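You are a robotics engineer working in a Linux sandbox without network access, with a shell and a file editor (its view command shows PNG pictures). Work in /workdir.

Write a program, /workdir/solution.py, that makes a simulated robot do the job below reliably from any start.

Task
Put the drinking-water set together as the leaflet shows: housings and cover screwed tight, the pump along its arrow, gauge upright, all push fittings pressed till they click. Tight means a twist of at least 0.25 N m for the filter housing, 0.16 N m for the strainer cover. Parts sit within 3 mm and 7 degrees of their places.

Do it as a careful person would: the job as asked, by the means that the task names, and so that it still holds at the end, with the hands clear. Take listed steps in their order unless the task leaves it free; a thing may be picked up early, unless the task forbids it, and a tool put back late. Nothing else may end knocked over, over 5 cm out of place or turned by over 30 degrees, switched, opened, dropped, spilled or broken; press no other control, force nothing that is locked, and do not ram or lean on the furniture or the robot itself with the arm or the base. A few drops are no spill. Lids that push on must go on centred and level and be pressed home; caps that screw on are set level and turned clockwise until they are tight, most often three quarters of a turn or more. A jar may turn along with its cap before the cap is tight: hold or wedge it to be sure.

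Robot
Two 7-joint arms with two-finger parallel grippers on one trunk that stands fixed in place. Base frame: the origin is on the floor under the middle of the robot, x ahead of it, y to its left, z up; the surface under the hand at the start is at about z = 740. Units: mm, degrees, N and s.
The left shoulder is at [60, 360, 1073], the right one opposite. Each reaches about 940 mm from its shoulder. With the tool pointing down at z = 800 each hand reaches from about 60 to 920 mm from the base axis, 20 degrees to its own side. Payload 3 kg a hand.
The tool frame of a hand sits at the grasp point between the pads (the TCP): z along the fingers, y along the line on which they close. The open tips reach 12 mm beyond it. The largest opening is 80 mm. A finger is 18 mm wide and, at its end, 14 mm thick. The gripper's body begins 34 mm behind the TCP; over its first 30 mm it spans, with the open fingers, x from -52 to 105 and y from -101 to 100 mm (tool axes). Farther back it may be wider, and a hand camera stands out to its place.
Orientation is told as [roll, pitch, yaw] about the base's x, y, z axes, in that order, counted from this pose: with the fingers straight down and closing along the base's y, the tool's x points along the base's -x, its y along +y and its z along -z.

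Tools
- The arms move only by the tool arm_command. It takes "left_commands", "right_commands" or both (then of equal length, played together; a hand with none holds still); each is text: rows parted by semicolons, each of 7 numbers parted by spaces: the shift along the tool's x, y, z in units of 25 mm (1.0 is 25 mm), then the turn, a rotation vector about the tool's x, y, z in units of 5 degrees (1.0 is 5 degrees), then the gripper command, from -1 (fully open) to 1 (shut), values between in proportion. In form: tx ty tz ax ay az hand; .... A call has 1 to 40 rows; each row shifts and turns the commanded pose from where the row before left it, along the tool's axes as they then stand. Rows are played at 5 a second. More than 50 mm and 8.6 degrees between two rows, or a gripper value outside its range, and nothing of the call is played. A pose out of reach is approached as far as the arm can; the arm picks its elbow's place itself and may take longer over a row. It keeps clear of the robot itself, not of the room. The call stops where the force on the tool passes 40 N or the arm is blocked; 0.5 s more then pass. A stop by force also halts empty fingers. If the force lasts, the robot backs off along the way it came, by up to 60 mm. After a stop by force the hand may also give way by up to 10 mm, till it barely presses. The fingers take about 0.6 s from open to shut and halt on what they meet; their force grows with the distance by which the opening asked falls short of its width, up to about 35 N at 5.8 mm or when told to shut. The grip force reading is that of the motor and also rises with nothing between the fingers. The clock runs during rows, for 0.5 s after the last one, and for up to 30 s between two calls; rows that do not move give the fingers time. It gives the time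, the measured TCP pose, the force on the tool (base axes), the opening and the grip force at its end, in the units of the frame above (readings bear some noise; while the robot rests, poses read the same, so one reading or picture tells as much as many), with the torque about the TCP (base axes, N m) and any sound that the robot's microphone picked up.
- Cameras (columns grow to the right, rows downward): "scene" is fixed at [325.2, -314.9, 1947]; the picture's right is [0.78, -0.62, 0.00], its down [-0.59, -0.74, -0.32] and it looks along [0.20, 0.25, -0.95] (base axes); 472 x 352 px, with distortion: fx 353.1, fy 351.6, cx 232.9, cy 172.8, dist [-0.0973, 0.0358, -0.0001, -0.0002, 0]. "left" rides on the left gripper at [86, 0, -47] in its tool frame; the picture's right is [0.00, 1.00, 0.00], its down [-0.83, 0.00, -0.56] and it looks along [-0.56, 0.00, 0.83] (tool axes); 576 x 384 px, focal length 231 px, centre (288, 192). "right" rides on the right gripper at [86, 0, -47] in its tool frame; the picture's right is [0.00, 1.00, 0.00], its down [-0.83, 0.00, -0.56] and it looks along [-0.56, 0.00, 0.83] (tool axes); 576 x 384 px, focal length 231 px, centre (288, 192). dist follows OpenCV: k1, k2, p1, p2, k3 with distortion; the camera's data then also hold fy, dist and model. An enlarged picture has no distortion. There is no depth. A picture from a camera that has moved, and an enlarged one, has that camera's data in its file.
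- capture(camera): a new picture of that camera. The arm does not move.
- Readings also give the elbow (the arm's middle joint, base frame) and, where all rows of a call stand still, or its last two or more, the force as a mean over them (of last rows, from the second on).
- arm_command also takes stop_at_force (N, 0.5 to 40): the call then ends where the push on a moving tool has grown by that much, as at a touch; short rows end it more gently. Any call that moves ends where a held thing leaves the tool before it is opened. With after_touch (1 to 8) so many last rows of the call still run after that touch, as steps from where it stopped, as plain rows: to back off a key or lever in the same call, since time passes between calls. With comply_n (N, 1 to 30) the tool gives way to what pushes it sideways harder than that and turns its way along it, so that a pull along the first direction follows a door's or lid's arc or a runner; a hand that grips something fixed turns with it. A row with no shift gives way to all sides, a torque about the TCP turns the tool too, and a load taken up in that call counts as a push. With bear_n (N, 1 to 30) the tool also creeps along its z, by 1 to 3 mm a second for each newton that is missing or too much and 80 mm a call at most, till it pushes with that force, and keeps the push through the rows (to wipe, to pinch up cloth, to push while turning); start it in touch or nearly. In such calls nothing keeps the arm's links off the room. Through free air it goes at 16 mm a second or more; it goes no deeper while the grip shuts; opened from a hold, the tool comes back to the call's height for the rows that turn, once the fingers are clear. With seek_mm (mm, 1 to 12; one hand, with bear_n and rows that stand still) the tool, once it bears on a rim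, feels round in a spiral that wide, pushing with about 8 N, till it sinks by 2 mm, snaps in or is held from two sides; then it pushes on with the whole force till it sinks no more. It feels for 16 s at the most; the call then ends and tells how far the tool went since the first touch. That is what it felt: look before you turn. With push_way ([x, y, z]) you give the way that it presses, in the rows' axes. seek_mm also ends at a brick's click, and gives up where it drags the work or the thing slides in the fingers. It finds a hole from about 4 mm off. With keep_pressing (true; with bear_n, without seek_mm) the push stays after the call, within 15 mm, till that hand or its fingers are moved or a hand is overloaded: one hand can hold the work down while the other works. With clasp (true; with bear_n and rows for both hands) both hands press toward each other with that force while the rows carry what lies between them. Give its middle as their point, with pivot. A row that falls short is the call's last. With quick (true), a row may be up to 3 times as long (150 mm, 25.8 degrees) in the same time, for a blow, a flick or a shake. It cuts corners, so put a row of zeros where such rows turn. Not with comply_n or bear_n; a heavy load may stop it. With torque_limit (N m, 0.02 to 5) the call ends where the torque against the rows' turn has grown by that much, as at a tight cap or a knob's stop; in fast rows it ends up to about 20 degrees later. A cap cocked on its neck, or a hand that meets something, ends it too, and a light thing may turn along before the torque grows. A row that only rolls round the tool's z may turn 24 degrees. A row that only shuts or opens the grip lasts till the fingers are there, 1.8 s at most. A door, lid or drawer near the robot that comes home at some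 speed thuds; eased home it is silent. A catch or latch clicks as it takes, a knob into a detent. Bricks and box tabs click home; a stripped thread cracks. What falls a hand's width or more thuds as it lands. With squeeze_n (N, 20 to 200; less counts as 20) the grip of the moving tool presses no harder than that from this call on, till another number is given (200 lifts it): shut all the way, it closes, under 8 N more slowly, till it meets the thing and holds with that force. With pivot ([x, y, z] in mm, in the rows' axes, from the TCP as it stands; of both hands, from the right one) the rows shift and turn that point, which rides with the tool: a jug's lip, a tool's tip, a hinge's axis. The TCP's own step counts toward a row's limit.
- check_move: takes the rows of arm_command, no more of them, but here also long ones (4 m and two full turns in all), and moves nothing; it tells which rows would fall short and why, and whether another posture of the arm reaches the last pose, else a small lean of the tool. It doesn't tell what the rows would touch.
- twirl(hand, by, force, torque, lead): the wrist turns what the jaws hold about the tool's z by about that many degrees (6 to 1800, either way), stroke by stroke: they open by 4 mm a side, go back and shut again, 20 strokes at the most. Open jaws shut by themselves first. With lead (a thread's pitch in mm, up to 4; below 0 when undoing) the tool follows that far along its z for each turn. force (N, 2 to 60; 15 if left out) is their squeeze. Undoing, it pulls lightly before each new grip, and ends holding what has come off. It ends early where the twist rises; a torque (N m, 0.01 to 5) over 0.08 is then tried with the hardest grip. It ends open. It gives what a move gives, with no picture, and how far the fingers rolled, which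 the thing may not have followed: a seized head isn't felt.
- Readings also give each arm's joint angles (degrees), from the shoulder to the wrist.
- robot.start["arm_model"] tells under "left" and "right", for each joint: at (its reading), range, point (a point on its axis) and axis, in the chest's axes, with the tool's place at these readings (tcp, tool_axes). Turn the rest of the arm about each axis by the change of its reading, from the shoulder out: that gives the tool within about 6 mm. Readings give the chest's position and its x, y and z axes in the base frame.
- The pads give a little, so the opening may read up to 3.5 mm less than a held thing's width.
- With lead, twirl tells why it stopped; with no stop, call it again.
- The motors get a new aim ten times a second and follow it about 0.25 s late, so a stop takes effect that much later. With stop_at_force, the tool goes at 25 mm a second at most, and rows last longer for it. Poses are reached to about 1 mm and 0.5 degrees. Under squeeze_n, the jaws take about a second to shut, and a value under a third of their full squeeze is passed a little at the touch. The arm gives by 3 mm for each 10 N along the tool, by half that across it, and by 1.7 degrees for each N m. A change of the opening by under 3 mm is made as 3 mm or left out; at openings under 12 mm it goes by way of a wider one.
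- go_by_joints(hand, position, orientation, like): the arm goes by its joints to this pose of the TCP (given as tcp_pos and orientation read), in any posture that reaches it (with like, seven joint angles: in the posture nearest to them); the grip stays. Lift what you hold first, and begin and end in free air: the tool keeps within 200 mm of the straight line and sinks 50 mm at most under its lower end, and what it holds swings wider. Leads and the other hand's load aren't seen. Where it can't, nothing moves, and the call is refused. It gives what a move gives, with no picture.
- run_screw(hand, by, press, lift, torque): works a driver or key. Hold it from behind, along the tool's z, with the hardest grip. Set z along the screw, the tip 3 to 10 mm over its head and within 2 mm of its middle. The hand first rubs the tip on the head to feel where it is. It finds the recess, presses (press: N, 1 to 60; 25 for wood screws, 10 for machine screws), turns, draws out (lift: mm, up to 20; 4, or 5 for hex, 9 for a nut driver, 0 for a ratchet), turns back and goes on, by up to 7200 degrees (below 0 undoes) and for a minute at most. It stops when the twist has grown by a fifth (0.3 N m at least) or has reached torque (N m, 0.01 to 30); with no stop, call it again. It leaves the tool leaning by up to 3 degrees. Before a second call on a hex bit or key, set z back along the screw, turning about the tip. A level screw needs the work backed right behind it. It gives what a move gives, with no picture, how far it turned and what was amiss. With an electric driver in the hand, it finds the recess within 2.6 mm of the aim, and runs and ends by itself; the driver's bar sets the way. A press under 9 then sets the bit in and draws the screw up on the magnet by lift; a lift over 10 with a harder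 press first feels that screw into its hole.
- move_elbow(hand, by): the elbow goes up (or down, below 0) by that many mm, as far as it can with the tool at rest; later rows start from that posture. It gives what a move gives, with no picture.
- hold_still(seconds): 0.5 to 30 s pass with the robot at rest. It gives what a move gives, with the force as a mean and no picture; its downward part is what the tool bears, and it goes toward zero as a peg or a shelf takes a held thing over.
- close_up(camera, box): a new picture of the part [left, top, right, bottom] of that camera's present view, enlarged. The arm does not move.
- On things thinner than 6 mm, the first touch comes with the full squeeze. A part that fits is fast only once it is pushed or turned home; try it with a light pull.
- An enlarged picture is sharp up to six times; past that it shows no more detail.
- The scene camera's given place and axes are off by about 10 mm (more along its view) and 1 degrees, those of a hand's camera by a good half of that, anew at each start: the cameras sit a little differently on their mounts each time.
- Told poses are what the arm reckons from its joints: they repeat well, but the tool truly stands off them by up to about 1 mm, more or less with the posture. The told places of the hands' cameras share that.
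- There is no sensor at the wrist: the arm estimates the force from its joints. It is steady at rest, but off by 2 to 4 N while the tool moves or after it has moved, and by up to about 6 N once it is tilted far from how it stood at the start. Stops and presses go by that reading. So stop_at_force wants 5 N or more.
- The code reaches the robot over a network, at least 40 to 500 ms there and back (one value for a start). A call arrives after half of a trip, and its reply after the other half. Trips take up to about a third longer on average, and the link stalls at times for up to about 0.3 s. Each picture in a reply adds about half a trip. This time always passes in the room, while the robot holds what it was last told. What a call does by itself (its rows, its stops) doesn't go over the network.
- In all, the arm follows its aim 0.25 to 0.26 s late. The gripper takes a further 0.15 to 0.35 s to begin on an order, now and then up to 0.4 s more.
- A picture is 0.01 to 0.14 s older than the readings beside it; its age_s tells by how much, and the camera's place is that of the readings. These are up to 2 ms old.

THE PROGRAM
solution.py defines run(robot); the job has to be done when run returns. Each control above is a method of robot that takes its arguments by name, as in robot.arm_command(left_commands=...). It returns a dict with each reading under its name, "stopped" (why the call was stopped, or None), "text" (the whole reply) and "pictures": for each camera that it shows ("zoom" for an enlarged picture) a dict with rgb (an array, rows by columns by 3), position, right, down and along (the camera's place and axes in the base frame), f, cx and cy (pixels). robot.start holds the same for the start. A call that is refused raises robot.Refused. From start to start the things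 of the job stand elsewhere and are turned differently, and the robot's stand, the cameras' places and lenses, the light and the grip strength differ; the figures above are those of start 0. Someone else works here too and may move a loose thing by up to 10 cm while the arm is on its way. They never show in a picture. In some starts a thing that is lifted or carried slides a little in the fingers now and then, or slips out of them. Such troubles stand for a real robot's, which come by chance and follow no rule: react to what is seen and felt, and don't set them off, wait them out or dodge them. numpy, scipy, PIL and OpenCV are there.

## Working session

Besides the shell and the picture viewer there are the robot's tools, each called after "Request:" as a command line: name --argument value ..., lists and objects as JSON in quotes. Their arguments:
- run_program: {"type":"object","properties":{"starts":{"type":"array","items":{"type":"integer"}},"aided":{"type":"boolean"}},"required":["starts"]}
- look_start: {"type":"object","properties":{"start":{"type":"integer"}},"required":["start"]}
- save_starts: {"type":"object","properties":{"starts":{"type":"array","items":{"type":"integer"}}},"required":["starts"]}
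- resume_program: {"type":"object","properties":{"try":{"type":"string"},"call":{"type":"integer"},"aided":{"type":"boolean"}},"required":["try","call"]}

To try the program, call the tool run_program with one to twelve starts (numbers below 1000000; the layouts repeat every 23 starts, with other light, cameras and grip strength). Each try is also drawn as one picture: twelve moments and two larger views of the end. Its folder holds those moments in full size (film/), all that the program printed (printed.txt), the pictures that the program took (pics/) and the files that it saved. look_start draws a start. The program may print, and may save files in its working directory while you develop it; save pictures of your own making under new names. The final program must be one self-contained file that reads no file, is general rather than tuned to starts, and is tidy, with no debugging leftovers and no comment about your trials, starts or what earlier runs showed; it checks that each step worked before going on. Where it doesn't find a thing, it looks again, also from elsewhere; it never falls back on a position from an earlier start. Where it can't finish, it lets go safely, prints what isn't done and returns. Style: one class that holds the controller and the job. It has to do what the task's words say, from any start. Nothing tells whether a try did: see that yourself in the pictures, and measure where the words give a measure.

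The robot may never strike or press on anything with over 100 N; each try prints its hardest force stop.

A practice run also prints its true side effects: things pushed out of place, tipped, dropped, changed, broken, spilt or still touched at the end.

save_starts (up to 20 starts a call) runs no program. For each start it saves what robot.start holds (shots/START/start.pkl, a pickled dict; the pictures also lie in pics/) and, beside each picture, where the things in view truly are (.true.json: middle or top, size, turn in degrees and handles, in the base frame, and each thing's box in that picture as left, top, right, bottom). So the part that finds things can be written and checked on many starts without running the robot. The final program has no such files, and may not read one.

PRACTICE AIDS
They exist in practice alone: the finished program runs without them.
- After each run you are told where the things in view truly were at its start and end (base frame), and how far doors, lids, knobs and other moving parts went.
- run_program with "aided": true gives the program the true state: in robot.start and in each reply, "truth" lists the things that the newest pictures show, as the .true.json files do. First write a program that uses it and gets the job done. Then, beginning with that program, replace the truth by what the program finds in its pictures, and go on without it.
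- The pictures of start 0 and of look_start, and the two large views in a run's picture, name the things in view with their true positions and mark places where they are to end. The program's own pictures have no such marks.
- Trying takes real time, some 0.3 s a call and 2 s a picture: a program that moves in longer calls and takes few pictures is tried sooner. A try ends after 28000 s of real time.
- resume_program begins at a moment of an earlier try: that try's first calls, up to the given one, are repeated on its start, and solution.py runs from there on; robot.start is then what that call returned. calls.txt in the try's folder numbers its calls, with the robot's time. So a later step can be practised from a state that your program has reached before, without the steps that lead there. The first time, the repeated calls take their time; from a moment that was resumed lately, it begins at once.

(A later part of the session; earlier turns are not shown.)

```bash
cd /workdir; cat -n src/70_job.py | sed -n 1,420p
```

```text
     1	# ---------------------------------------------------------------- the controller and the job
     2	
     3	SEARCH_ORDER = [BOARD, RING, RING, RING, RACK, PUMP, *CARTRIDGES[1:], LINK, LINK, *TAILS, GAUGE, CARTRIDGES[0], MESH,
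     4	                HOUSING, HOUSING, HOUSING, COVER]
     5	# Ways in which a thing may have slid or swung between the pads, in the tool's axes.
     6	SLIDES = np.array([(x, 0, z, 0, 0, 0) for x, z in ((0, 0), (8, 0), (-8, 0), (0, 8), (-5, 15), (-14, 7))]
     7	                  + [(0, 0, 0, 0, lean, 0) for lean in (12, -12)])
     8	PARKS = {hand: pose((380, -520 * side, 1080), DOWN) for hand, side in SIDES.items()}
     9	
    10	
    11	class Assembler:
    12	    """Works with one hand at a time while the other one is parked."""
    13	
    14	    def __init__(self, robot):
    15	        self.robot, self.now = robot, robot.start
    16	        self.hand, self.held, self.clicks = None, None, 0
    17	        self.openings = dict.fromkeys(SIDES, 80.0)
    18	        self.mounts, self.plates = dict.fromkeys(SIDES, np.eye(4)), {}
    19	        self.things, self.floor, self.bench = [], TABLE + 115, None
    20	
    21	    # ------------------------------------------------------------ moving
    22	
    23	    def call(self, control, **arguments):
    24	        self.now = getattr(self.robot, control)(**arguments)
    25	        self.clicks += "snap" in str(self.now.get("heard"))
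    26	        return self.now["stopped"]
    27	
    28	    def read(self, name):
    29	        return np.array(self.now[f"{self.hand}_{name}"])
    30	
    31	    def tool(self):
    32	        return pose(self.read("tcp_pos"),
    33	                    Rotation.from_euler("xyz", self.read("orientation"), degrees=True).as_matrix() @ DOWN)
    34	
    35	    def play(self, rows, **options):
    36	        """Plays rows of shifts and turns with the grip as it is; tells why they were stopped, if they were."""
    37	        rows = [[*row, 1 - self.openings[self.hand] / 40] for row in rows]
    38	        for first in range(0, len(rows), 40):
    39	            if self.call("arm_command", **{self.hand + "_commands": rows_text(rows[first:first + 40])}, **options):
    40	                break
    41	        return self.now["stopped"]
    42	
    43	    def line(self, tool, stride=30.0, **options):
    44	        return self.play(rows_through([self.tool(), tool], stride), **options)
    45	
    46	    def settle(self, tool):
    47	        for _ in range(3):
    48	            if is_near(tool, self.tool(), 0.5, 0.35) or self.line(tool):
    49	                break
    50	
    51	    def jaws(self, opening, **options):
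    52	        if opening != self.openings[self.hand]:
    53	            self.openings[self.hand] = opening
    54	            self.play(np.zeros((2, 6)), **options)
    55	
    56	    def use(self, hand):
    57	        if self.hand not in (None, hand):
    58	            self.go(PARKS[self.hand])
    59	        self.hand = hand
    60	
    61	    def others(self, thing=None):
    62	        return [other for other in self.things if other is not thing and not other.lost]
    63	
    64	    def travel(self, tool, stride, **options):
    65	        if self.line(tool, stride, **options):
    66	            raise RuntimeError(f"the arm was stopped: {self.now['stopped']}")
    67	
    68	    def ease_out(self, height):
    69	        """Lifts the hand slowly out of a place in which it may be caught; a stop that comes of a push dying away doesn't count."""
    70	        tool = shifted(self.tool(), height * Z)
    71	        if self.line(tool, 4, stop_at_force=20):
    72	            if norm(self.read("force")) > 12:
    73	                raise RuntimeError("the hand is caught")
    74	            self.travel(tool, 4, stop_at_force=20)
    75	
    76	    def go(self, tool, opening=None, detour=True):
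    77	        """Takes the tool up, over everything and down to a pose; up there the jaws go to the opening."""
    78	        load = carry(inverse(self.held.grip), self.held.thing.sort.shape.hull) if self.held else np.zeros((0, 3))
    79	        maps = height_maps(self.others(self.held and self.held.thing), max(self.floor, TABLE + 62))
    80	        openings = [self.read("grip_width")] + [opening] * (opening is not None)
    81	        path = plan_route(maps, self.hand, self.read("joint angles"), tool, openings, load)
    82	        if path is None or not self.follow(path, opening):
    83	            if not detour:
    84	                raise RuntimeError("there is no way for the arm")
    85	            self.go(pose((480, -250 * SIDES[self.hand], 1080), DOWN), opening, False)
    86	            return self.go(tool, opening, False)
    87	        if not is_near(tool, self.tool(), 2, 1):
    88	            self.travel(tool, 14)
    89	
    90	    def follow(self, path, opening):
    91	        """Goes up to the start of a way and along it, in pieces that are nearly straight; tells whether it got there."""
    92	        tools, start = arm_at(self.hand, path).tool, 0
    93	        rise = tools[0, 2, 3] - self.tool()[2, 3]
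    94	        if rise > 4:
    95	            self.travel(shifted(self.tool(), rise * Z), 30)
    96	        if opening is not None:
    97	            self.jaws(opening)
    98	        for end in straight_pieces(tools[:, :3, 3]):
    99	            angles = Rotation.from_matrix(tools[end, :3, :3] @ DOWN).as_euler("xyz", degrees=True)
   100	            try:
   101	                if self.call("go_by_joints", hand=self.hand, position=tools[end, :3, 3].tolist(),
   102	                             orientation=angles.tolist(), like=path[end].tolist()):
   103	                    raise RuntimeError(f"the arm was stopped: {self.now['stopped']}")
   104	            except self.robot.Refused:
   105	                self.play(rows_through([self.tool(), *tools[end:start:-3][::-1]], 30))
   106	            if not is_near(tools[end], self.tool(), 12, 6):
   107	                return False
   108	            start = end
   109	        return True
   110	
   111	    def go_to_best(self, tools, opening, others, extras=0.0, above=0.0):
   112	        """Goes, with the hand that it suits best, over the easiest of the tool poses; gives its number."""
   113	        costs = tool_costs(height_maps(others, self.floor), tools, opening,
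   114	                           opening) + extras + self.change_costs()[:, None]
   115	        if not np.isfinite(costs.min()):
   116	            raise RuntimeError("there is no room for the hand")
   117	        side, number = np.unravel_index(costs.argmin(), costs.shape)
   118	        self.use(HANDS[side])
   119	        self.go(shifted(tools[number], above * Z), None if self.held else opening)
   120	        return number
   121	
   122	    def change_costs(self):
   123	        return np.array([0.0 if hand == self.hand else 0.8 for hand in SIDES])
   124	
   125	    def own_hand(self):
   126	        """Costs that rule out the other hand."""
   127	        return np.array([[0.0 if hand == self.hand else np.inf] for hand in SIDES])
   128	
   129	    # ------------------------------------------------------------ looking
   130	
   131	    def view_of(self, picture):
   132	        view = make_view(picture, self.mounts[self.hand])
   133	        view.blockers = [(finger_solids(self.read("grip_width"), 1.5), self.tool())]
   134	        return view
   135	
   136	    def look(self):
   137	        return self.view_of(self.robot.capture(camera=self.hand)["pictures"][self.hand])
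   138	
   139	    def zoom(self, point, reach, thing=None):
   140	        """An enlarged view round a point, in which all other things count as hiding what lies behind them."""
   141	        camera = self.tool() @ CAMERA @ self.mounts[self.hand]
   142	        half = np.clip(FOCAL * reach / norm(point - camera[:3, 3]), 32, PICTURE[1] / 2) * PICTURE / PICTURE[1]
   143	        centre = np.clip(pixels(Record(camera=camera, f=FOCAL, centre=PICTURE / 2), point), half, PICTURE - half)
   144	        box = [int(value) for value in np.r_[centre - half, centre + half]]
   145	        view = self.view_of(self.robot.close_up(camera=self.hand, box=box)["pictures"]["zoom"])
   146	        view.blockers += [(other.sort.solids, other.frame)
   147	                          for other in self.others(thing) if norm(other.frame[:3, 3] - point) < 300]
   148	        return view
   149	
   150	    def measure(self, thing, spread, strictness=1.0):
   151	        """Takes a close look at a resting thing and corrects its pose; tells whether it was there."""
   152	        sort = thing.sort
   153	        view = self.zoom(carry(thing.frame, sort.shape.middle), 1.25 * sort.shape.reach + 10, thing)
   154	        fits = fit_twins([view], sort, thing.frame, spread)
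   155	        lead = thing.lead + fits[0].score - fits[-1].score
   156	        fit = fits[0] if lead >= 0 else fits[-1]
   157	        if sort is GAUGE:
   158	            fit = fit_part([view], sort, face_label(view, fit.frame), spread)
   159	        seen = fit.score > sort.plain * strictness
   160	        if seen:
   161	            thing.frame, thing.lead = self.surfaced(sort, fit.frame), min(abs(lead), 0.1)
   162	        return seen
   163	
   164	    def sight_seat(self, view, step, held=None):
   165	        """Corrects where this hand takes the plate to be, from a view of a step's place."""
   166	        blockers = [blocker for blocker in view.blockers
   167	                    if blocker[0] is not BASE.solids] + ([(held.sort.solids, held.frame)] if held else [])
   168	        plate = self.plates[self.hand]
   169	        fit = fit_pose([altered(view, blockers=blockers)], PLATE, plate, (1.2, 1.2, 0.6, 0.05, 0.05, 0.1),
   170	                       pivot=carry(plate, (*step.at, 20)), spans=(4, 2, 1.5), contrast=7.0, guesses=100)
   171	        return fit.frame if fit.score > 0.3 else plate
   172	
   173	    def overview(self, hand, middle):
   174	        """Views of one side of the table, and of the plate from round about."""
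   175	        side, views = SIDES[hand], []
   176	        self.use(hand)
   177	        for point, bearing, slant, distance in (((500, middle[1] - 20 * side, TABLE), 10, 8, 390),
   178	                                                ((500, middle[1] - 380 * side, TABLE), 0, 5, 420),
   179	                                                ((800, middle[1] - 380 * side, TABLE), 0, 32, 470),
   180	                                                ((820, middle[1] - 80 * side, TABLE), 12, 30, 440),
   181	                                                (middle, -20, 48, 260), (middle, 70, 40, 270), (middle, 130, 20, 290)):
   182	            outward = wrap(heading(point - SHOULDERS[hand]) - bearing * side)
   183	            tools = np.array([looking(point, bearing * side + share * outward, slant + share * (52 - slant),
   184	                                      distance + 150 * share)
   185	                              for share in np.linspace(0, 1, 7)])
   186	            possible = np.isfinite(tool_costs(height_maps(self.others(), self.floor), tools, 80,
   187	                                              80)[HANDS.index(hand)])
   188	            if possible.any():
   189	                self.go(tools[possible.argmax()], 80.0)
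   190	                views.append(self.look())
   191	        return views
   192	
   193	    def look_round(self, point, count=2):
   194	        """Views of a point from different sides."""
   195	        ways = np.array([(bearing, slant, distance) for bearing in range(0, 360, 30) for slant in (10, 25, 40, 52) for distance in (260, 360, 500)], float)
   196	        tools, views = np.array([looking(point, *way) for way in ways]), []
   197	        target = Record(camera=pose(np.append(point[:2], TABLE + 12)),
   198	                        blockers=[(other.sort.solids, other.frame) for other in self.others()])
   199	        extras = ways[:, 1] / 30 + ways[:, 2] / 100 + 4 * blocked(target, (tools @ CAMERA)[:, :3, 3])
   200	        for _ in range(count):
   201	            number = self.go_to_best(tools, 80.0, self.others(), extras)
   202	            extras = extras + 3 * ramp(np.abs(wrap(ways[:, 0] - ways[number, 0])), 90, 0)
   203	            views.append(self.look())
   204	        return views
   205	
   206	    def prepare(self, views, thing=None, askew=False):
   207	        """Sorts the pixels of views by colour, leaving out the known things but for those that a thing may lie on."""
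   208	        bearers = [RACK, BASE, BOARD] if askew else [RACK] if thing and thing.sort is RING else []
   209	        for view in views:
   210	            view.blockers[1:] = [(other.sort.solids, other.frame) for other in self.others(thing)
   211	                                 if other.sort.name in (BASE.name, LEAFLET.name, BOARD.name)]
   212	            paint(view, self.bench)
   213	        for other in self.others(thing):
   214	            if not any(other.sort is sort for sort in bearers):
   215	                set_aside(views, other.sort.solids, other.frame)
   216	        return views
   217	
   218	    def survey(self):
   219	        """Finds the plate, gauges both cameras on it and finds everything else."""
   220	        for hand in SIDES:
   221	            self.use(hand)
   222	        for point in ((560, -60, TABLE), (640, -200, TABLE), (640, 100, TABLE)):
   223	            self.go(looking(point, 10, 10, 400))
   224	            view = self.look()
   225	            found = fit_pose([view], PLATE, find_plate(view), (10, 10, 6, 0.7, 0.7, 1.2), spans=(20, 10, 5, 3),
   226	                             guesses=1500)
   227	            if found.score > 0.42:
   228	                break
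   229	        else:
   230	            raise RuntimeError("the base plate wasn't found")
   231	        plate, views = pose(np.append(found.frame[:2, 3], PLATE_TOP), turn(heading(found.frame[:3, 0]) * Z)), []
   232	        for hand in ("right", "left"):
   233	            own = self.overview(hand, plate[:3, 3])
   234	            gauged = calibrate(own, plate)
   235	            if gauged is None:
   236	                raise RuntimeError("the base plate can't be measured")
   237	            self.mounts[hand], self.plates[hand] = gauged.mount, gauged.plate
   238	            for view in own:
   239	                view.camera = view.told @ gauged.mount
   240	            views += own[:4]
   241	        self.bench = plate[:2, 3] + np.array([(-410, -675), (420, 675)])
   242	        self.note(BASE, self.plates["right"])
   243	        self.note(LEAFLET, find_leaflet(self.prepare(views), plate).frame)
   244	        self.prepare(views)
   245	        for sort in SEARCH_ORDER:
   246	            hit = match(views, sort, sort.rests[:1 + sort.shape.clear], sort.level, self.bench)
   247	            if hit and not hit.sure:
   248	                views += self.prepare(self.look_round(hit.frame[:3, 3]))
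   249	            if not (hit and hit.sure):
   250	                hit = match(views, sort, sort.rests, sort.level, self.bench)
   251	            self.note(sort, hit.frame if hit and hit.sure else None)
   252	            if hit and hit.sure:
   253	                set_aside(views, sort.solids, hit.frame)
   254	        self.floor = TABLE
   255	
   256	    def note(self, sort, frame):
   257	        self.things.append(Record(sort=sort, frame=frame, lost=frame is None, loose=bool(sort.holds), faint=False,
   258	                                  askew=False, lead=0.0,
   259	                                  failed=[], doubts=Counter()))
   260	
   261	    def best_match(self, views, thing, askew):
   262	        """What speaks most for a thing that rests on the table or, with askew, leans somewhere near its last place."""
   263	        sort, rests, levels, area = thing.sort, thing.sort.rests, {thing.sort.level, TABLE}, self.bench
   264	        if askew:
   265	            leans = [tilt * axis for tilt in (-45, -30, -15, 15, 30, 45) for axis in (Y, X)[:1 + (sort.spins < ROUND)]]
   266	            rests = rests + [turn(lean) @ rest for lean in leans for rest in rests]
   267	            levels, area = (TABLE, PLATE_TOP, PLATE_TOP + 15), thing.frame[:2, 3] + np.array([[-220], [220]])
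   268	        return max(filter(None, (match(views, sort, rests, level, area, askew) for level in levels)), key=merit,
   269	                   default=None)
   270	
   271	    def seek(self, thing):
   272	        """Looks for a thing that isn't where it was expected: near by, all over the table, then on and against other things."""
   273	        print(f"looking for the {thing.sort.name}")
   274	        thing.lost, self.floor, views, seen = True, TABLE + 115, [], []
   275	        try:
   276	            for attempt in (1, 2) if thing.frame is None else range(4):
   277	                askew = attempt == 3
   278	                if attempt in (1, 2):
   279	                    hand = sorted(SIDES, key=lambda hand: thing.frame is None
   280	                                  or norm(thing.frame[:3, 3] - SHOULDERS[hand]))[attempt - 1]
   281	                    views += self.prepare(self.overview(hand, self.plates[hand][:3, 3]), thing)
   282	                else:
   283	                    seen = [np.append(thing.frame[:2, 3], TABLE)]
   284	                    views = self.prepare(self.look_round(seen[0], 2 + askew), thing, askew)
   285	                hit = self.best_match(views, thing, askew)
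   286	                if hit and all(norm(hit.frame[:3, 3] - point) > 100 for point in seen):
   287	                    seen.append(hit.frame[:3, 3])
   288	                    views += self.prepare(self.look_round(seen[-1]), thing, askew)
   289	                    hit = self.best_match(views, thing, askew)
   290	                if hit and hit.sure:
   291	                    return self.note_found(thing, hit, views)
   292	        finally:
   293	            self.floor = TABLE
   294	
   295	    def note_found(self, thing, hit, views):
   296	        """Notes a thing's new pose; where it is close to others, it is checked for leaning on them."""
   297	        thing.frame = hit.frame
   298	        if not hit.askew and headroom(height_maps(self.others(), floor=0)[2:3], body_points(thing)) < 0:
   299	            leaning = self.best_match(self.prepare(views, thing, True), thing, True)
   300	            if leaning and leaning.sure and merit(leaning) > merit(hit) + 0.2:
   301	                hit = leaning
   302	        thing.frame, thing.askew, thing.lost, thing.lead = self.surfaced(thing.sort, hit.frame), hit.askew, False, 0.0
   303	        if thing.sort is GAUGE and thing.frame[2, 2] < 0.95:
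   304	            thing.sort = FALLEN_GAUGE
   305	
   306	    def surfaced(self, sort, frame):
   307	        """A measured pose, raised if it lies a little under the top of the table or the plate."""
   308	        depth = -distance_to(BASE.solids[:1], carry(inverse(self.plates["right"]) @ frame, sort.shape.hull)).min()
   309	        return on_table(sort, shifted(frame, np.clip(depth, 0, 3) * Z))
   310	
   311	    # ------------------------------------------------------------ deciding
   312	
   313	    def goal_of(self, step, height=None, plate=None):
   314	        return (self.plates["right"]
   315	                if plate is None else plate) @ pose((*step.at, step.release if height is None else height))
   316	
   317	    def is_over(self, thing, step, distance):
   318	        """Whether a thing was last seen about upright at or over a step's place."""
   319	        return thing.frame is not None and thing.frame[2, 2] > 0.85 and norm((thing.frame - self.goal_of(step))[:2, 3]) < distance
   320	
   321	    def built_before(self, step):
   322	        """The parts that will stand on the plate by the time of a step."""
   323	        return [Record(sort=earlier.sort, frame=self.goal_of(earlier, earlier.seat)) for earlier in STEPS[:step.number]]
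   324	
   325	    def leg_for(self, thing, step, others, lay=False):
   326	        sort = thing.sort
   327	        start = pick_costs(others, thing)
   328	        starting = start.costs + [thing.doubts[mode] for mode in range(len(start.costs))] + np.repeat(self.change_costs(), len(start.holds))
   329	        leg = plan_leg(others + self.built_before(step) * lay, sort, start.holds, starting, self.goal_of(step), lay)
   330	        return leg and altered(leg, thing=thing, step=step, tool=start.tools[leg.mode], act=self.bring)
   331	
   332	    def move_for(self, thing, step, others, lay=False):
   333	        """A carry for a thing, or else a push after which it can be taken."""
   334	        leg = self.leg_for(thing, step, others, lay)
   335	        if leg or np.isfinite(pick_cost(others, thing)) or carry(thing.frame, thing.sort.shape.hull)[:, 2].min() > TABLE + 12:
   336	            return leg
   337	        push = plan_push(others, thing)
   338	        return push and altered(push, thing=thing, last=False, act=self.shove)
   339	
   340	    def move_aside(self, plan, thing, step, lay):
   341	        """A carry for a loose neighbour that, alone or with others, keeps a move for a thing from being planned."""
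   342	        def is_free_without(gone):
   343	            return plan(thing, step,
   344	                        [other for other in self.others(thing) if not any(other is one for one in gone)], lay)
   345	
   346	        places = np.array([thing.frame[:3, 3], self.goal_of(step)[:3, 3]])
   347	        near = sorted((other for other in self.others(thing) if other.loose),
   348	                      key=lambda other: norm(other.frame[:3, 3] - places).min())[:4]
   349	        if not is_free_without(near):
   350	            return None
   351	        in_the_way = [other for other in near if is_free_without([other])] or near
   352	        return next(filter(None, (self.leg_for(other, last_step(other.sort), self.others(other), True) for other in in_the_way)), None)
   353	
   354	    def next_move(self, things, step, lay=False):
   355	        """The best next move for any of the like things, or one that takes a neighbour out of their way, or them out of a tight place."""
   356	        legs = [self.leg_for(thing, step, self.others(thing), lay) for thing in things]
   357	        if any(legs):
   358	            return min(filter(None, legs), key=lambda leg: leg.cost)
   359	        for thing in things:
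   360	            for plan in (self.leg_for, self.move_for):
   361	                move = plan(thing, step, self.others(thing), lay) or self.move_aside(plan, thing, step, lay)
   362	                if move:
   363	                    return move
   364	        for thing in things:
   365	            pluck = plan_pluck(self.others(thing), thing)
   366	            if pluck:
   367	                return altered(pluck, thing=thing, mode=None, last=False, act=self.pluck)
   368	        return None
   369	
   370	    # ------------------------------------------------------------ handling
   371	
   372	    def approach(self, move, opening):
   373	        """Comes over a thing and checks on it; gives the tool's pose for the move, or None if it has to be planned anew."""
   374	        thing, expected = move.thing, move.thing.frame
   375	        self.use(move.hand)
   376	        self.go(shifted(backed_off(move.tool), 35 * Z), opening)
   377	        if not self.measure(thing, (4, 4, 2, 3, 3, 5) if thing.askew else (4, 4, 0.7, 0.3, 0.3, 5), 0.6
   378	                            if thing.faint else 1.4):
   379	            self.seek(thing)
   380	            thing.faint = norm(carry(thing.frame, thing.sort.shape.middle)
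   381	                               - carry(expected, thing.sort.shape.middle)) < 8
   382	            return None
   383	        tool = thing.frame @ inverse(expected) @ move.tool
   384	        possible = np.isfinite(tool_costs(height_maps(self.others(thing)), tool[None], opening,
   385	                                          opening)[HANDS.index(self.hand), 0])
   386	        return tool if is_near(expected, thing.frame, *((5, 7) if possible else (1.2, 1.5))) else None
   387	
   388	    def shove(self, push):
   389	        tool = self.approach(push, push.opening)
   390	        if tool is not None:
   391	            tool = pose(np.append(tool[:2, 3], push.tool[2, 3]), push.tool[:3, :3])
   392	            self.line(shifted(tool, 60 * Z))
   393	            self.line(tool, 5, stop_at_force=10)
   394	            if self.tool()[2, 3] < tool[2, 3] + 3:
   395	                way = push.end[:3, 3] - push.tool[:3, 3]
   396	                self.line(shifted(self.tool(), way), 4, stop_at_force=14)
   397	                self.line(shifted(self.tool(), -4 * unit(way)))
   398	                push.thing.frame = push.target
   399	            self.line(shifted(self.tool(), 70 * Z))
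   400	            self.seek(push.thing)
   401	
   402	    def pluck(self, move):
   403	        if self.take(move):
   404	            self.set_down()
   405	            self.seek(move.thing)
   406	
   407	    def take(self, leg):
   408	        """Picks a thing up; tells whether it is held."""
   409	        thing, hold = leg.thing, leg.hold
   410	        tool = self.approach(leg, hold.opening)
   411	        if tool is None:
   412	            return False
   413	        thing.faint = False
   414	        self.line(backed_off(tool))
   415	        self.settle(backed_off(tool))
   416	        for _ in range(2):
   417	            if not self.line(tool, 5, stop_at_force=9):
   418	                self.settle(tool)
   419	                break
   420	        if is_near(tool, self.tool(), 3, 3):
```

```bash
cd /workdir; cat -n src/70_job.py | sed -n 420,780p
```

```text
   420	        if is_near(tool, self.tool(), 3, 3):
   421	            grip = hold.frame @ pose((inverse(tool) @ self.tool())[:3, 3] * (1, 0, 1))
   422	            if hold.shut and self.is_over(thing, last_step(MESH), 11):
   423	                self.lift_off_strainer()
   424	            self.jaws(hold.shut, squeeze_n=thing.sort.squeeze)
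   425	            if abs(self.read("grip_width") - hold.width + 1) < hold.leeway:
   426	                self.held, thing.askew = Record(thing=thing, grip=grip, width=self.read("grip_width")), False
   427	                self.travel(backed_off(self.tool(), 15), 5)
   428	                return True
   429	            self.jaws(hold.opening)
   430	        thing.failed.append(tool)
   431	        self.line(backed_off(self.tool()))
   432	        return False
   433	
   434	    def lift_off_strainer(self):
   435	        """Draws a ring that has fallen round the strainer's head up over its wide foot, in a grip too wide to pinch that."""
   436	        tool, head = self.tool(), carry(self.plates[self.hand], (*STRAINER, 0))
   437	        tool = shifted(tool, ((head - tool[:3, 3]) @ tool[:3, 1]) * tool[:3, 1] * (1, 1, 0))
   438	        self.line(tool, 3, stop_at_force=9)
   439	        self.jaws(43.0, squeeze_n=RING.squeeze)
   440	        self.line(shifted(tool, 14 * Z), 4)
   441	
   442	    def is_empty(self):
   443	        return self.read("grip_width") < self.held.width - 6
   444	
   445	    def check_hold(self, reach):
   446	        """Corrects how the held thing sits in the fingers; gives the view, or None if the thing is gone."""
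   447	        thing, tool = self.held.thing, self.tool()
   448	        sort, thing.frame = thing.sort, tool @ inverse(self.held.grip)
   449	        if self.is_empty():
   450	            return None
   451	        view = self.zoom(carry(thing.frame, sort.shape.middle) - reach / 2 * Z,
   452	                         1.15 * sort.shape.reach + reach / 2 + 8, thing)
   453	        squash = np.diag([1, self.held.width / (2 * sort.solids[0].half[0]) if sort is RING else 1, 1, 1])
   454	        options = dict(axes=tool[:3, :3], pivot=tool[:3, 3])
   455	        firm = fit_twins([view], sort, thing.frame @ squash, (1.2, 0.7, 1.2, 0.5, 1, 0.5), spans=(3, 2, 1.5),
   456	                         guesses=100, **options)
   457	        skew, slides = (1, SLIDES[:3]) if sort is RING else (4, SLIDES)
   458	        slid = best_of(fit_part([view], sort, tool @ nudge(slide) @ inverse(self.held.grip) @ squash,
   459	                                (5, 0.7, 5, skew, 7, skew),
   460	                                (10, 5, 2.5, 1.5), guesses=1500, **options) for slide in slides)
   461	        fit = (firm[0], slid,
   462	               firm[-1])[np.argmax([firm[0].score, slid.score - 0.055, firm[-1].score - 0.04 - thing.lead])]
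   463	        if sort is RING and fit.score < 0.4:
   464	            return None
   465	        if fit.score > sort.plain:
   466	            thing.frame = fit.frame @ inverse(squash)
   467	            self.held.grip = inverse(thing.frame) @ tool
   468	        return view
   469	
   470	    def replan_held(self, leg, lay):
   471	        sort = leg.thing.sort
   472	        holds = [altered(leg.hold, frame=self.held.grip)] + sort.holds
   473	        starting = np.where(np.arange(2 * len(holds)) == len(holds) * HANDS.index(self.hand), 0, np.inf)
   474	        new = plan_leg(self.others(leg.thing), sort, holds, starting, self.goal_of(leg.step), lay)
   475	        if new is None:
   476	            raise RuntimeError(f"the {sort.name} sits badly in the fingers")
   477	        leg.hold, leg.last, leg.target = new.hold, new.last, new.target
   478	
   479	    def bring(self, leg):
   480	        """Carries a thing to its place or to a spot on the table; tells whether it is at its place."""
   481	        thing, step, misses = leg.thing, leg.step, 0
   482	        if not self.take(leg):
   483	            return False
   484	        for _ in range(8):
   485	            hover = step.entry + 8 - step.release if leg.last else 20
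   486	            self.go(shifted(leg.target @ self.held.grip, hover * Z))
   487	            view = self.check_hold(25)
   488	            if view is None:
   489	                raise RuntimeError(f"the {thing.sort.name} has slipped out")
   490	            if not is_near(leg.hold.frame, self.held.grip, 5, 5):
   491	                self.replan_held(leg, not leg.last)
   492	                continue
   493	            target = leg.target
   494	            if leg.last:
   495	                target = self.sight_seat(view, step, thing) @ inverse(self.plates["right"]) @ target
   496	            short = (self.slip_on
   497	                     if leg.last and thing.sort is RING else self.lower)(target @ self.held.grip, hover, misses)
   498	            if self.is_empty():
   499	                raise RuntimeError(f"the {thing.sort.name} has slipped out")
   500	            if short < 3 or not leg.last:
   501	                thing.frame = target
   502	                self.let_go(leg.hold.release)
   503	                return leg.last
   504	            self.line(shifted(target @ self.held.grip, hover * Z), 8)
   505	            misses += 1
   506	            if misses == 2 and thing.sort.shape.clear and short > 30:
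   507	                print(f"the {thing.sort.name} seems to be upside down")
   508	                self.held.grip, thing.lead = thing.sort.twin @ self.held.grip, 0.2
   509	                self.replan_held(leg, True)
   510	            elif misses == 3:
   511	                thing.doubts[leg.mode] += 6
   512	                self.replan_held(leg, True)
   513	        raise RuntimeError(f"the {thing.sort.name} can't be put down")
   514	
   515	    def lower(self, tool, hover, feel=False):
   516	        """Sets the held thing straight down and gives how far it fell short; with feel, it feels round for the way in."""
   517	        self.settle(shifted(tool, hover * Z))
   518	        if hover > 40 and not self.line(shifted(tool, 14 * Z), 4, stop_at_force=8):
   519	            self.settle(shifted(tool, 14 * Z))
   520	        for attempt in range(2):
   521	            if attempt and feel:
   522	                self.play(np.zeros((2, 6)), bear_n=8, seek_mm=4, push_way=(-self.tool()[2, :3]).tolist())
   523	            self.line(shifted(self.tool(), (tool[2, 3] - 3 - self.tool()[2, 3]) * Z), 2, stop_at_force=7)
   524	            if self.tool()[2, 3] < tool[2, 3] + 3:
   525	                break
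   526	        return self.tool()[2, 3] - tool[2, 3]
   527	
   528	    def slip_on(self, tool, hover, feel):
   529	        """Lowers a ring to just over its head, lets it grow nearly round there and guides it on; gives how far it fell short."""
   530	        short = self.lower(shifted(tool, 11 * Z), hover - 11, feel)
   531	        if short < 3:
   532	            self.jaws(RING_EASED)
   533	            self.line(shifted(tool, -3 * Z), 2, stop_at_force=7)
   534	        return short
   535	
   536	    def let_go(self, opening):
   537	        """Opens the jaws and leaves. Beside a cup they sink a little first, which strips it off a pad that it clings to."""
   538	        thing, tool, self.held = self.held.thing, self.tool(), None
   539	        self.jaws(opening)
   540	        if thing.sort.shape.clear:
   541	            room = headroom(height_maps(self.others())[:1], hand_points(tool[None], opening)).item()
   542	            self.line(shifted(tool, -np.clip(room - 2, 2, 8) * Z), 3, stop_at_force=9)
   543	        self.line(backed_off(tool), 12)
   544	        self.line(shifted(self.tool(), 25 * Z))
   545	
   546	    def tuck(self, thing, step):
   547	        """Strokes a ring that hangs on its head down, one fingertip on its high side; tells whether it lies on the plate."""
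   548	        seat, yaws = thing.frame, np.arange(0, 360, 15)
   549	        tools, tried = self.goal_of(step, step.seat) @ pose(17.5 * Z, about(2, yaws) @ DOWN), np.zeros(len(yaws))
   550	        for attempt in range(12):
   551	            view = self.zoom(seat[:3, 3], 50, thing)
   552	            flat, hanging = fit_part([view], RING, seat, (1.5, 1.5, 1.5, 1, 1, 0.1)), fit_hanging(view, seat)
   553	            if flat.score > max(0.38, hanging.score) and is_near(seat, flat.frame, 3, 4):
   554	                return True
   555	            if hanging.score < 0.38 and attempt > 2:
   556	                break
   557	            high = unit(-hanging.frame[:3, 2] * (1, 1, 0))
   558	            number = self.go_to_best(tools, 47.0, self.others(thing),
   559	                                     tried + 6 * np.abs(tools[:, :3, 0] @ high), above=35)
   560	            tried[number] += 2
   561	            tool = pose(seat[:3, 3] + 17.5 * Z - high, tools[number, :3, :3])
   562	            self.settle(shifted(tool, 22 * Z))
   563	            if self.line(shifted(tool, -2 * Z), 2, stop_at_force=9) and self.tool()[2, 3] > tool[2, 3] + 4:
   564	                drag = [*(high @ tool[:3, :3] * 0.7 / 25), 0, 0, 0]
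   565	                self.play(np.outer([0, 0, 1, 1, 1, 1, 0, 0, 0, -1, -1, -1, -1], drag), bear_n=16)
   566	            self.jaws(54.0)
   567	            self.line(shifted(tool, 50 * Z), 10)
   568	        return False
   569	
   570	    def screw(self, thing, step):
   571	        """Turns a housing or the cover down till it is tight, coming anew if the hand is thrown off; tells whether it is."""
   572	        hold, yaws, turned = thing.sort.holds[0], np.arange(0, 360, 10), 0.0
   573	        tools, opening = self.goal_of(step) @ pose(axes=about(2, yaws)) @ hold.frame, hold.width + 18.0
   574	        lowest = shifted(tools, (step.seat - step.release) * Z)
   575	        free = headroom(height_maps(self.others(thing), filled=thing)[:1], hand_points(lowest, opening))[0] > 0
   576	        arcs = np.array([np.abs(wrap(yaws[~free] - yaw)).min(initial=110) - 10 for yaw in yaws])
   577	        seventh = np.array([posture(hand, lowest).joints[:, 6] for hand in SIDES])
   578	        arcs = np.minimum(arcs, np.minimum(seventh - LIMITS[0, 6], LIMITS[1, 6] - seventh) - 35)
   579	        extras = np.where(arcs >= 20, -arcs / 15, np.inf)
   580	        for _ in range(5):
   581	            number = self.go_to_best(lowest, opening, self.others(thing), extras, above=55)
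   582	            extras[:, number] += 1
   583	            arc = arcs[HANDS.index(self.hand), number]
   584	            plate = self.sight_seat(self.zoom(carry(self.plates[self.hand], (*step.at, 20)), 110, thing), step, thing)
   585	            top = plate @ inverse(self.plates["right"]) @ tools[number] @ pose(axes=turn(-arc * Z))
   586	            turned, tight = self.wind(thing, step, top, 2 * arc, turned)
   587	            self.ease_out(55)
   588	            if tight and turned > 0.8 * step.turns:
   589	                return True
   590	        return False
   591	
   592	    def wind(self, thing, step, top, stroke, turned):
   593	        """Comes down round a cup and turns it stroke by stroke, following its thread; gives its whole turn and whether it is tight."""
   594	        def start():
   595	            return shifted(top, -THREAD_PITCH * min(turned, step.turns) / 360 * Z)
   596	
   597	        opening = self.openings[self.hand]
   598	        self.line(shifted(start(), 40 * Z))
   599	        self.line(start(), 5, stop_at_force=9)
   600	        while turned < 2 * step.turns and is_near(start(), self.tool(), 4, 3):
   601	            self.settle(start())
   602	            stopped = self.call("twirl", hand=self.hand, by=float(stroke), force=15, torque=step.torque,
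   603	                                lead=THREAD_PITCH)
   604	            rolled, self.openings[self.hand] = self.now.get("fingers rolled", 0), float(self.read("grip_width"))
   605	            turned += rolled
   606	            caught = norm((self.tool() - top)[:2, 3]) > 3.5 and not self.rock_loose(thing, top, opening - 6)
   607	            if self.openings[self.hand] < opening - 5 and not caught:
   608	                self.jaws(opening)
   609	            if caught or "torque asked" in str(stopped) or rolled < 3:
   610	                return turned, "torque asked" in str(stopped)
   611	            self.play(np.tile([0, 0, 0, 0, 0, -rolled / 50], (10, 1)))
   612	            self.line(start())
   613	        return turned, False
   614	
   615	    def rock_loose(self, thing, top, opening):
   616	        """Rocks the hand, toward where it has more room, till a pad that clings to a cup comes off; tells whether it did."""
   617	        self.jaws(opening)
   618	        tilted = self.tool() @ pose(axes=about(1, np.array([-12, 12])))
   619	        side = (-1, 1)[headroom(height_maps(self.others(thing))[:1], hand_points(tilted, opening)).argmax()]
   620	        for angle in (9, 14, 20):
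   621	            if self.play(np.outer([side] * angle + [-side] * angle, [0, 0, 0, 0, 0.2, 0])):
   622	                break
   623	            if norm((self.tool() - top)[:2, 3]) < 2.5:
   624	                return True
   625	        return False
   626	
   627	    def press(self, thing, step):
   628	        """Presses a fitting home with the shut fingertips; tells whether it clicked."""
   629	        leans = [np.eye(3)] + [turn(tilt * axis) for tilt in (6, 12, 20) for axis in (X, -X, Y, -Y)]
   630	        axes = np.array([turn(yaw * Z) @ DOWN @ lean for yaw in range(0, 360, 15) for lean in leans])
   631	        tilts = angle_between(axes[:, :, 2], -Z)
   632	        for point in thing.sort.presses * 2:
   633	            if self.clicks:
   634	                break
   635	            top = carry(self.goal_of(step, step.seat), point)
   636	            tools = pose(top - 12.3 * axes[:, :, 2], axes)
   637	            clear = headroom(height_maps([thing])[:1], hand_points(shifted(tools, 9 * Z), 0))[0] > 0
   638	            tool = tools[self.go_to_best(tools, 0.0, self.others(thing), np.where(clear, tilts / 6, np.inf), above=20)]
   639	            plate = self.sight_seat(self.zoom(top - 25 * Z, 70, thing), step, thing)
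   640	            tool = plate @ inverse(self.plates["right"]) @ tool
   641	            self.settle(shifted(tool, 15 * Z))
   642	            sound = self.line(shifted(tool, -8 * Z), 2, stop_at_force=6)
   643	            for force in (16, 24, 30):
   644	                if sound and not self.clicks:
   645	                    stopped = self.play(np.zeros((8, 6)), bear_n=force, push_way=(-self.tool()[2, :3]).tolist())
   646	                    sound = not stopped and self.read("grip_width") < 0.5
   647	            if not sound:
   648	                self.jaws(24.0)
   649	            self.ease_out(25)
   650	            if not sound:
   651	                break
   652	        return self.clicks > 0
   653	
   654	    # ------------------------------------------------------------ the job
   655	
   656	    def carry_out(self, move):
   657	        """Makes a move and tells whether the thing is now at its place; one that fell over that place and isn't found is taken to be."""
   658	        try:
   659	            return move.act(move)
   660	        except RuntimeError as mishap:
   661	            print(mishap)
   662	        self.play(np.zeros((3, 6)))
   663	        if self.held and self.check_hold(25):
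   664	            move.thing.doubts[move.mode] += 4
   665	            self.set_down()
   666	            return False
   667	        self.held = None
   668	        self.seek(move.thing)
   669	        if move.last and self.is_over(move.thing, move.step, 20 if move.thing.lost else 5):
   670	            move.thing.frame = move.target
   671	            return True
   672	        return False
   673	
   674	    def set_down(self):
   675	        """Puts the held thing on the table as it is."""
   676	        thing, axes = self.held.thing, (self.tool() @ inverse(self.held.grip))[:3, :3]
   677	        opening = min(80.0, float(self.held.width) + (38 if thing.sort is RING else 16))
   678	        tools = lay_poses(height_maps(self.others(thing)), altered(thing.sort, rests=[axes], spins=1)) @ self.held.grip
   679	        tools = shifted(tools, max(0, TABLE + 2 - hand_points(tools[:1], opening)[..., 2].min()) * Z)
   680	        self.lower(tools[self.go_to_best(tools, opening, self.others(thing), self.own_hand(), above=45)], 45)
   681	        thing.frame = self.tool() @ inverse(self.held.grip)
   682	        self.let_go(opening)
   683	
   684	    def clear_the_back(self):
   685	        """Brings forward the parts that the growing set would shut in."""
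   686	        fixed = [thing for thing in self.others() if not thing.loose]
   687	        for thing in sorted((thing for thing in self.others() if thing.loose),
   688	                            key=lambda thing: -thing.sort.shape.reach):
   689	            step = last_step(thing.sort)
   690	            for _ in range(7):
   691	                if thing.lost or pick_cost(fixed + self.built_before(step),
   692	                                           thing) < min(pick_cost(fixed, thing), 20) + 1.5:
   693	                    break
   694	                move = self.next_move([thing], step, lay=True)
   695	                if move is None:
   696	                    break
   697	                self.carry_out(move)
   698	
   699	    def fasten(self, thing, step):
   700	        """Makes a part fast that was let go at its place; tells whether it is, or gives None if it has to be taken again."""
   701	        thing.sort = step.sort
   702	        seat = thing.frame = shifted(thing.frame, (step.landing - step.release) * Z)
   703	        if step.finish in (None, "press"):
   704	            seen = self.measure(thing, (1.5, 1.5, 1.5, 1, 1, 2))
   705	            if not is_near(seat, thing.frame, 4, 5) or (not seen and self.has_strayed(thing, step)):
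   706	                return None
   707	        if step.finish is None:
   708	            return not thing.lost
   709	        if getattr(self, step.finish)(thing, step):
   710	            return True
   711	        return None if not thing.lost and self.has_strayed(thing, step) else False
   712	
   713	    def has_strayed(self, thing, step):
   714	        """Looks for a part and tells whether it is found away from its place."""
   715	        self.seek(thing)
   716	        return not (thing.lost or self.is_over(thing, step, 5))
   717	
   718	    def fetch(self, step):
   719	        """Makes the next move toward a step; gives the part if it is then at its place. A ring that has fallen round a head stays there."""
   720	        things = [thing for thing in self.things if thing.sort.name == step.sort.name and thing.loose]
   721	        if step.sort is RING:
   722	            for thing in things:
   723	                if self.is_over(thing, step, 5):
   724	                    thing.frame = self.goal_of(step)
   725	                    return thing
   726	            things = [thing for thing in things
   727	                      if not any(self.is_over(thing, other, 5) for other in STEPS if other.sort is RING)]
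   728	        for sought in [None] + things:
   729	            if sought:
   730	                self.seek(sought)
   731	            move = self.next_move([thing for thing in things if not thing.lost], step)
   732	            if move:
   733	                return move.thing if self.carry_out(move) else None
   734	        raise RuntimeError(f"there is no way to fetch the {step.sort.name}")
   735	
   736	    def mount(self, step):
   737	        """Does one step of the leaflet; tells whether it is sure to be done."""
   738	        for _ in range(14):
   739	            self.clicks = 0
   740	            thing = self.fetch(step)
   741	            done = thing and self.fasten(thing, step)
   742	            if done is not None:
   743	                thing.frame, thing.loose, thing.lost = self.goal_of(step, step.seat), False, False
   744	                return done
   745	        raise RuntimeError(f"the {step.sort.name} can't be brought to its place")
   746	
   747	    def run(self):
   748	        undone = list(STEPS)
   749	        try:
   750	            self.survey()
   751	            self.clear_the_back()
   752	            for step in STEPS:
   753	                if self.mount(step):
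   754	                    undone = [other for other in undone if other is not step]
   755	                    print(f"{step.sort.name}: in place")
   756	        except (RuntimeError, self.robot.Refused) as trouble:
   757	            print(f"stopped: {trouble}")
   758	        self.withdraw()
   759	        print("not done: " + ", ".join(step.sort.name for step in undone) if undone else "the set is together")
   760	
   761	    def withdraw(self):
   762	        """Sets down what the hand still holds and takes the hand away."""
   763	        try:
   764	            self.ease_out(25)
   765	            if self.held:
   766	                self.set_down()
   767	            self.go(PARKS[self.hand])
   768	        except (RuntimeError, self.robot.Refused) as trouble:
   769	            print(f"the hand stays where it is: {trouble}")
   770	
   771	
   772	def run(robot):
   773	    Assembler(robot).run()
```

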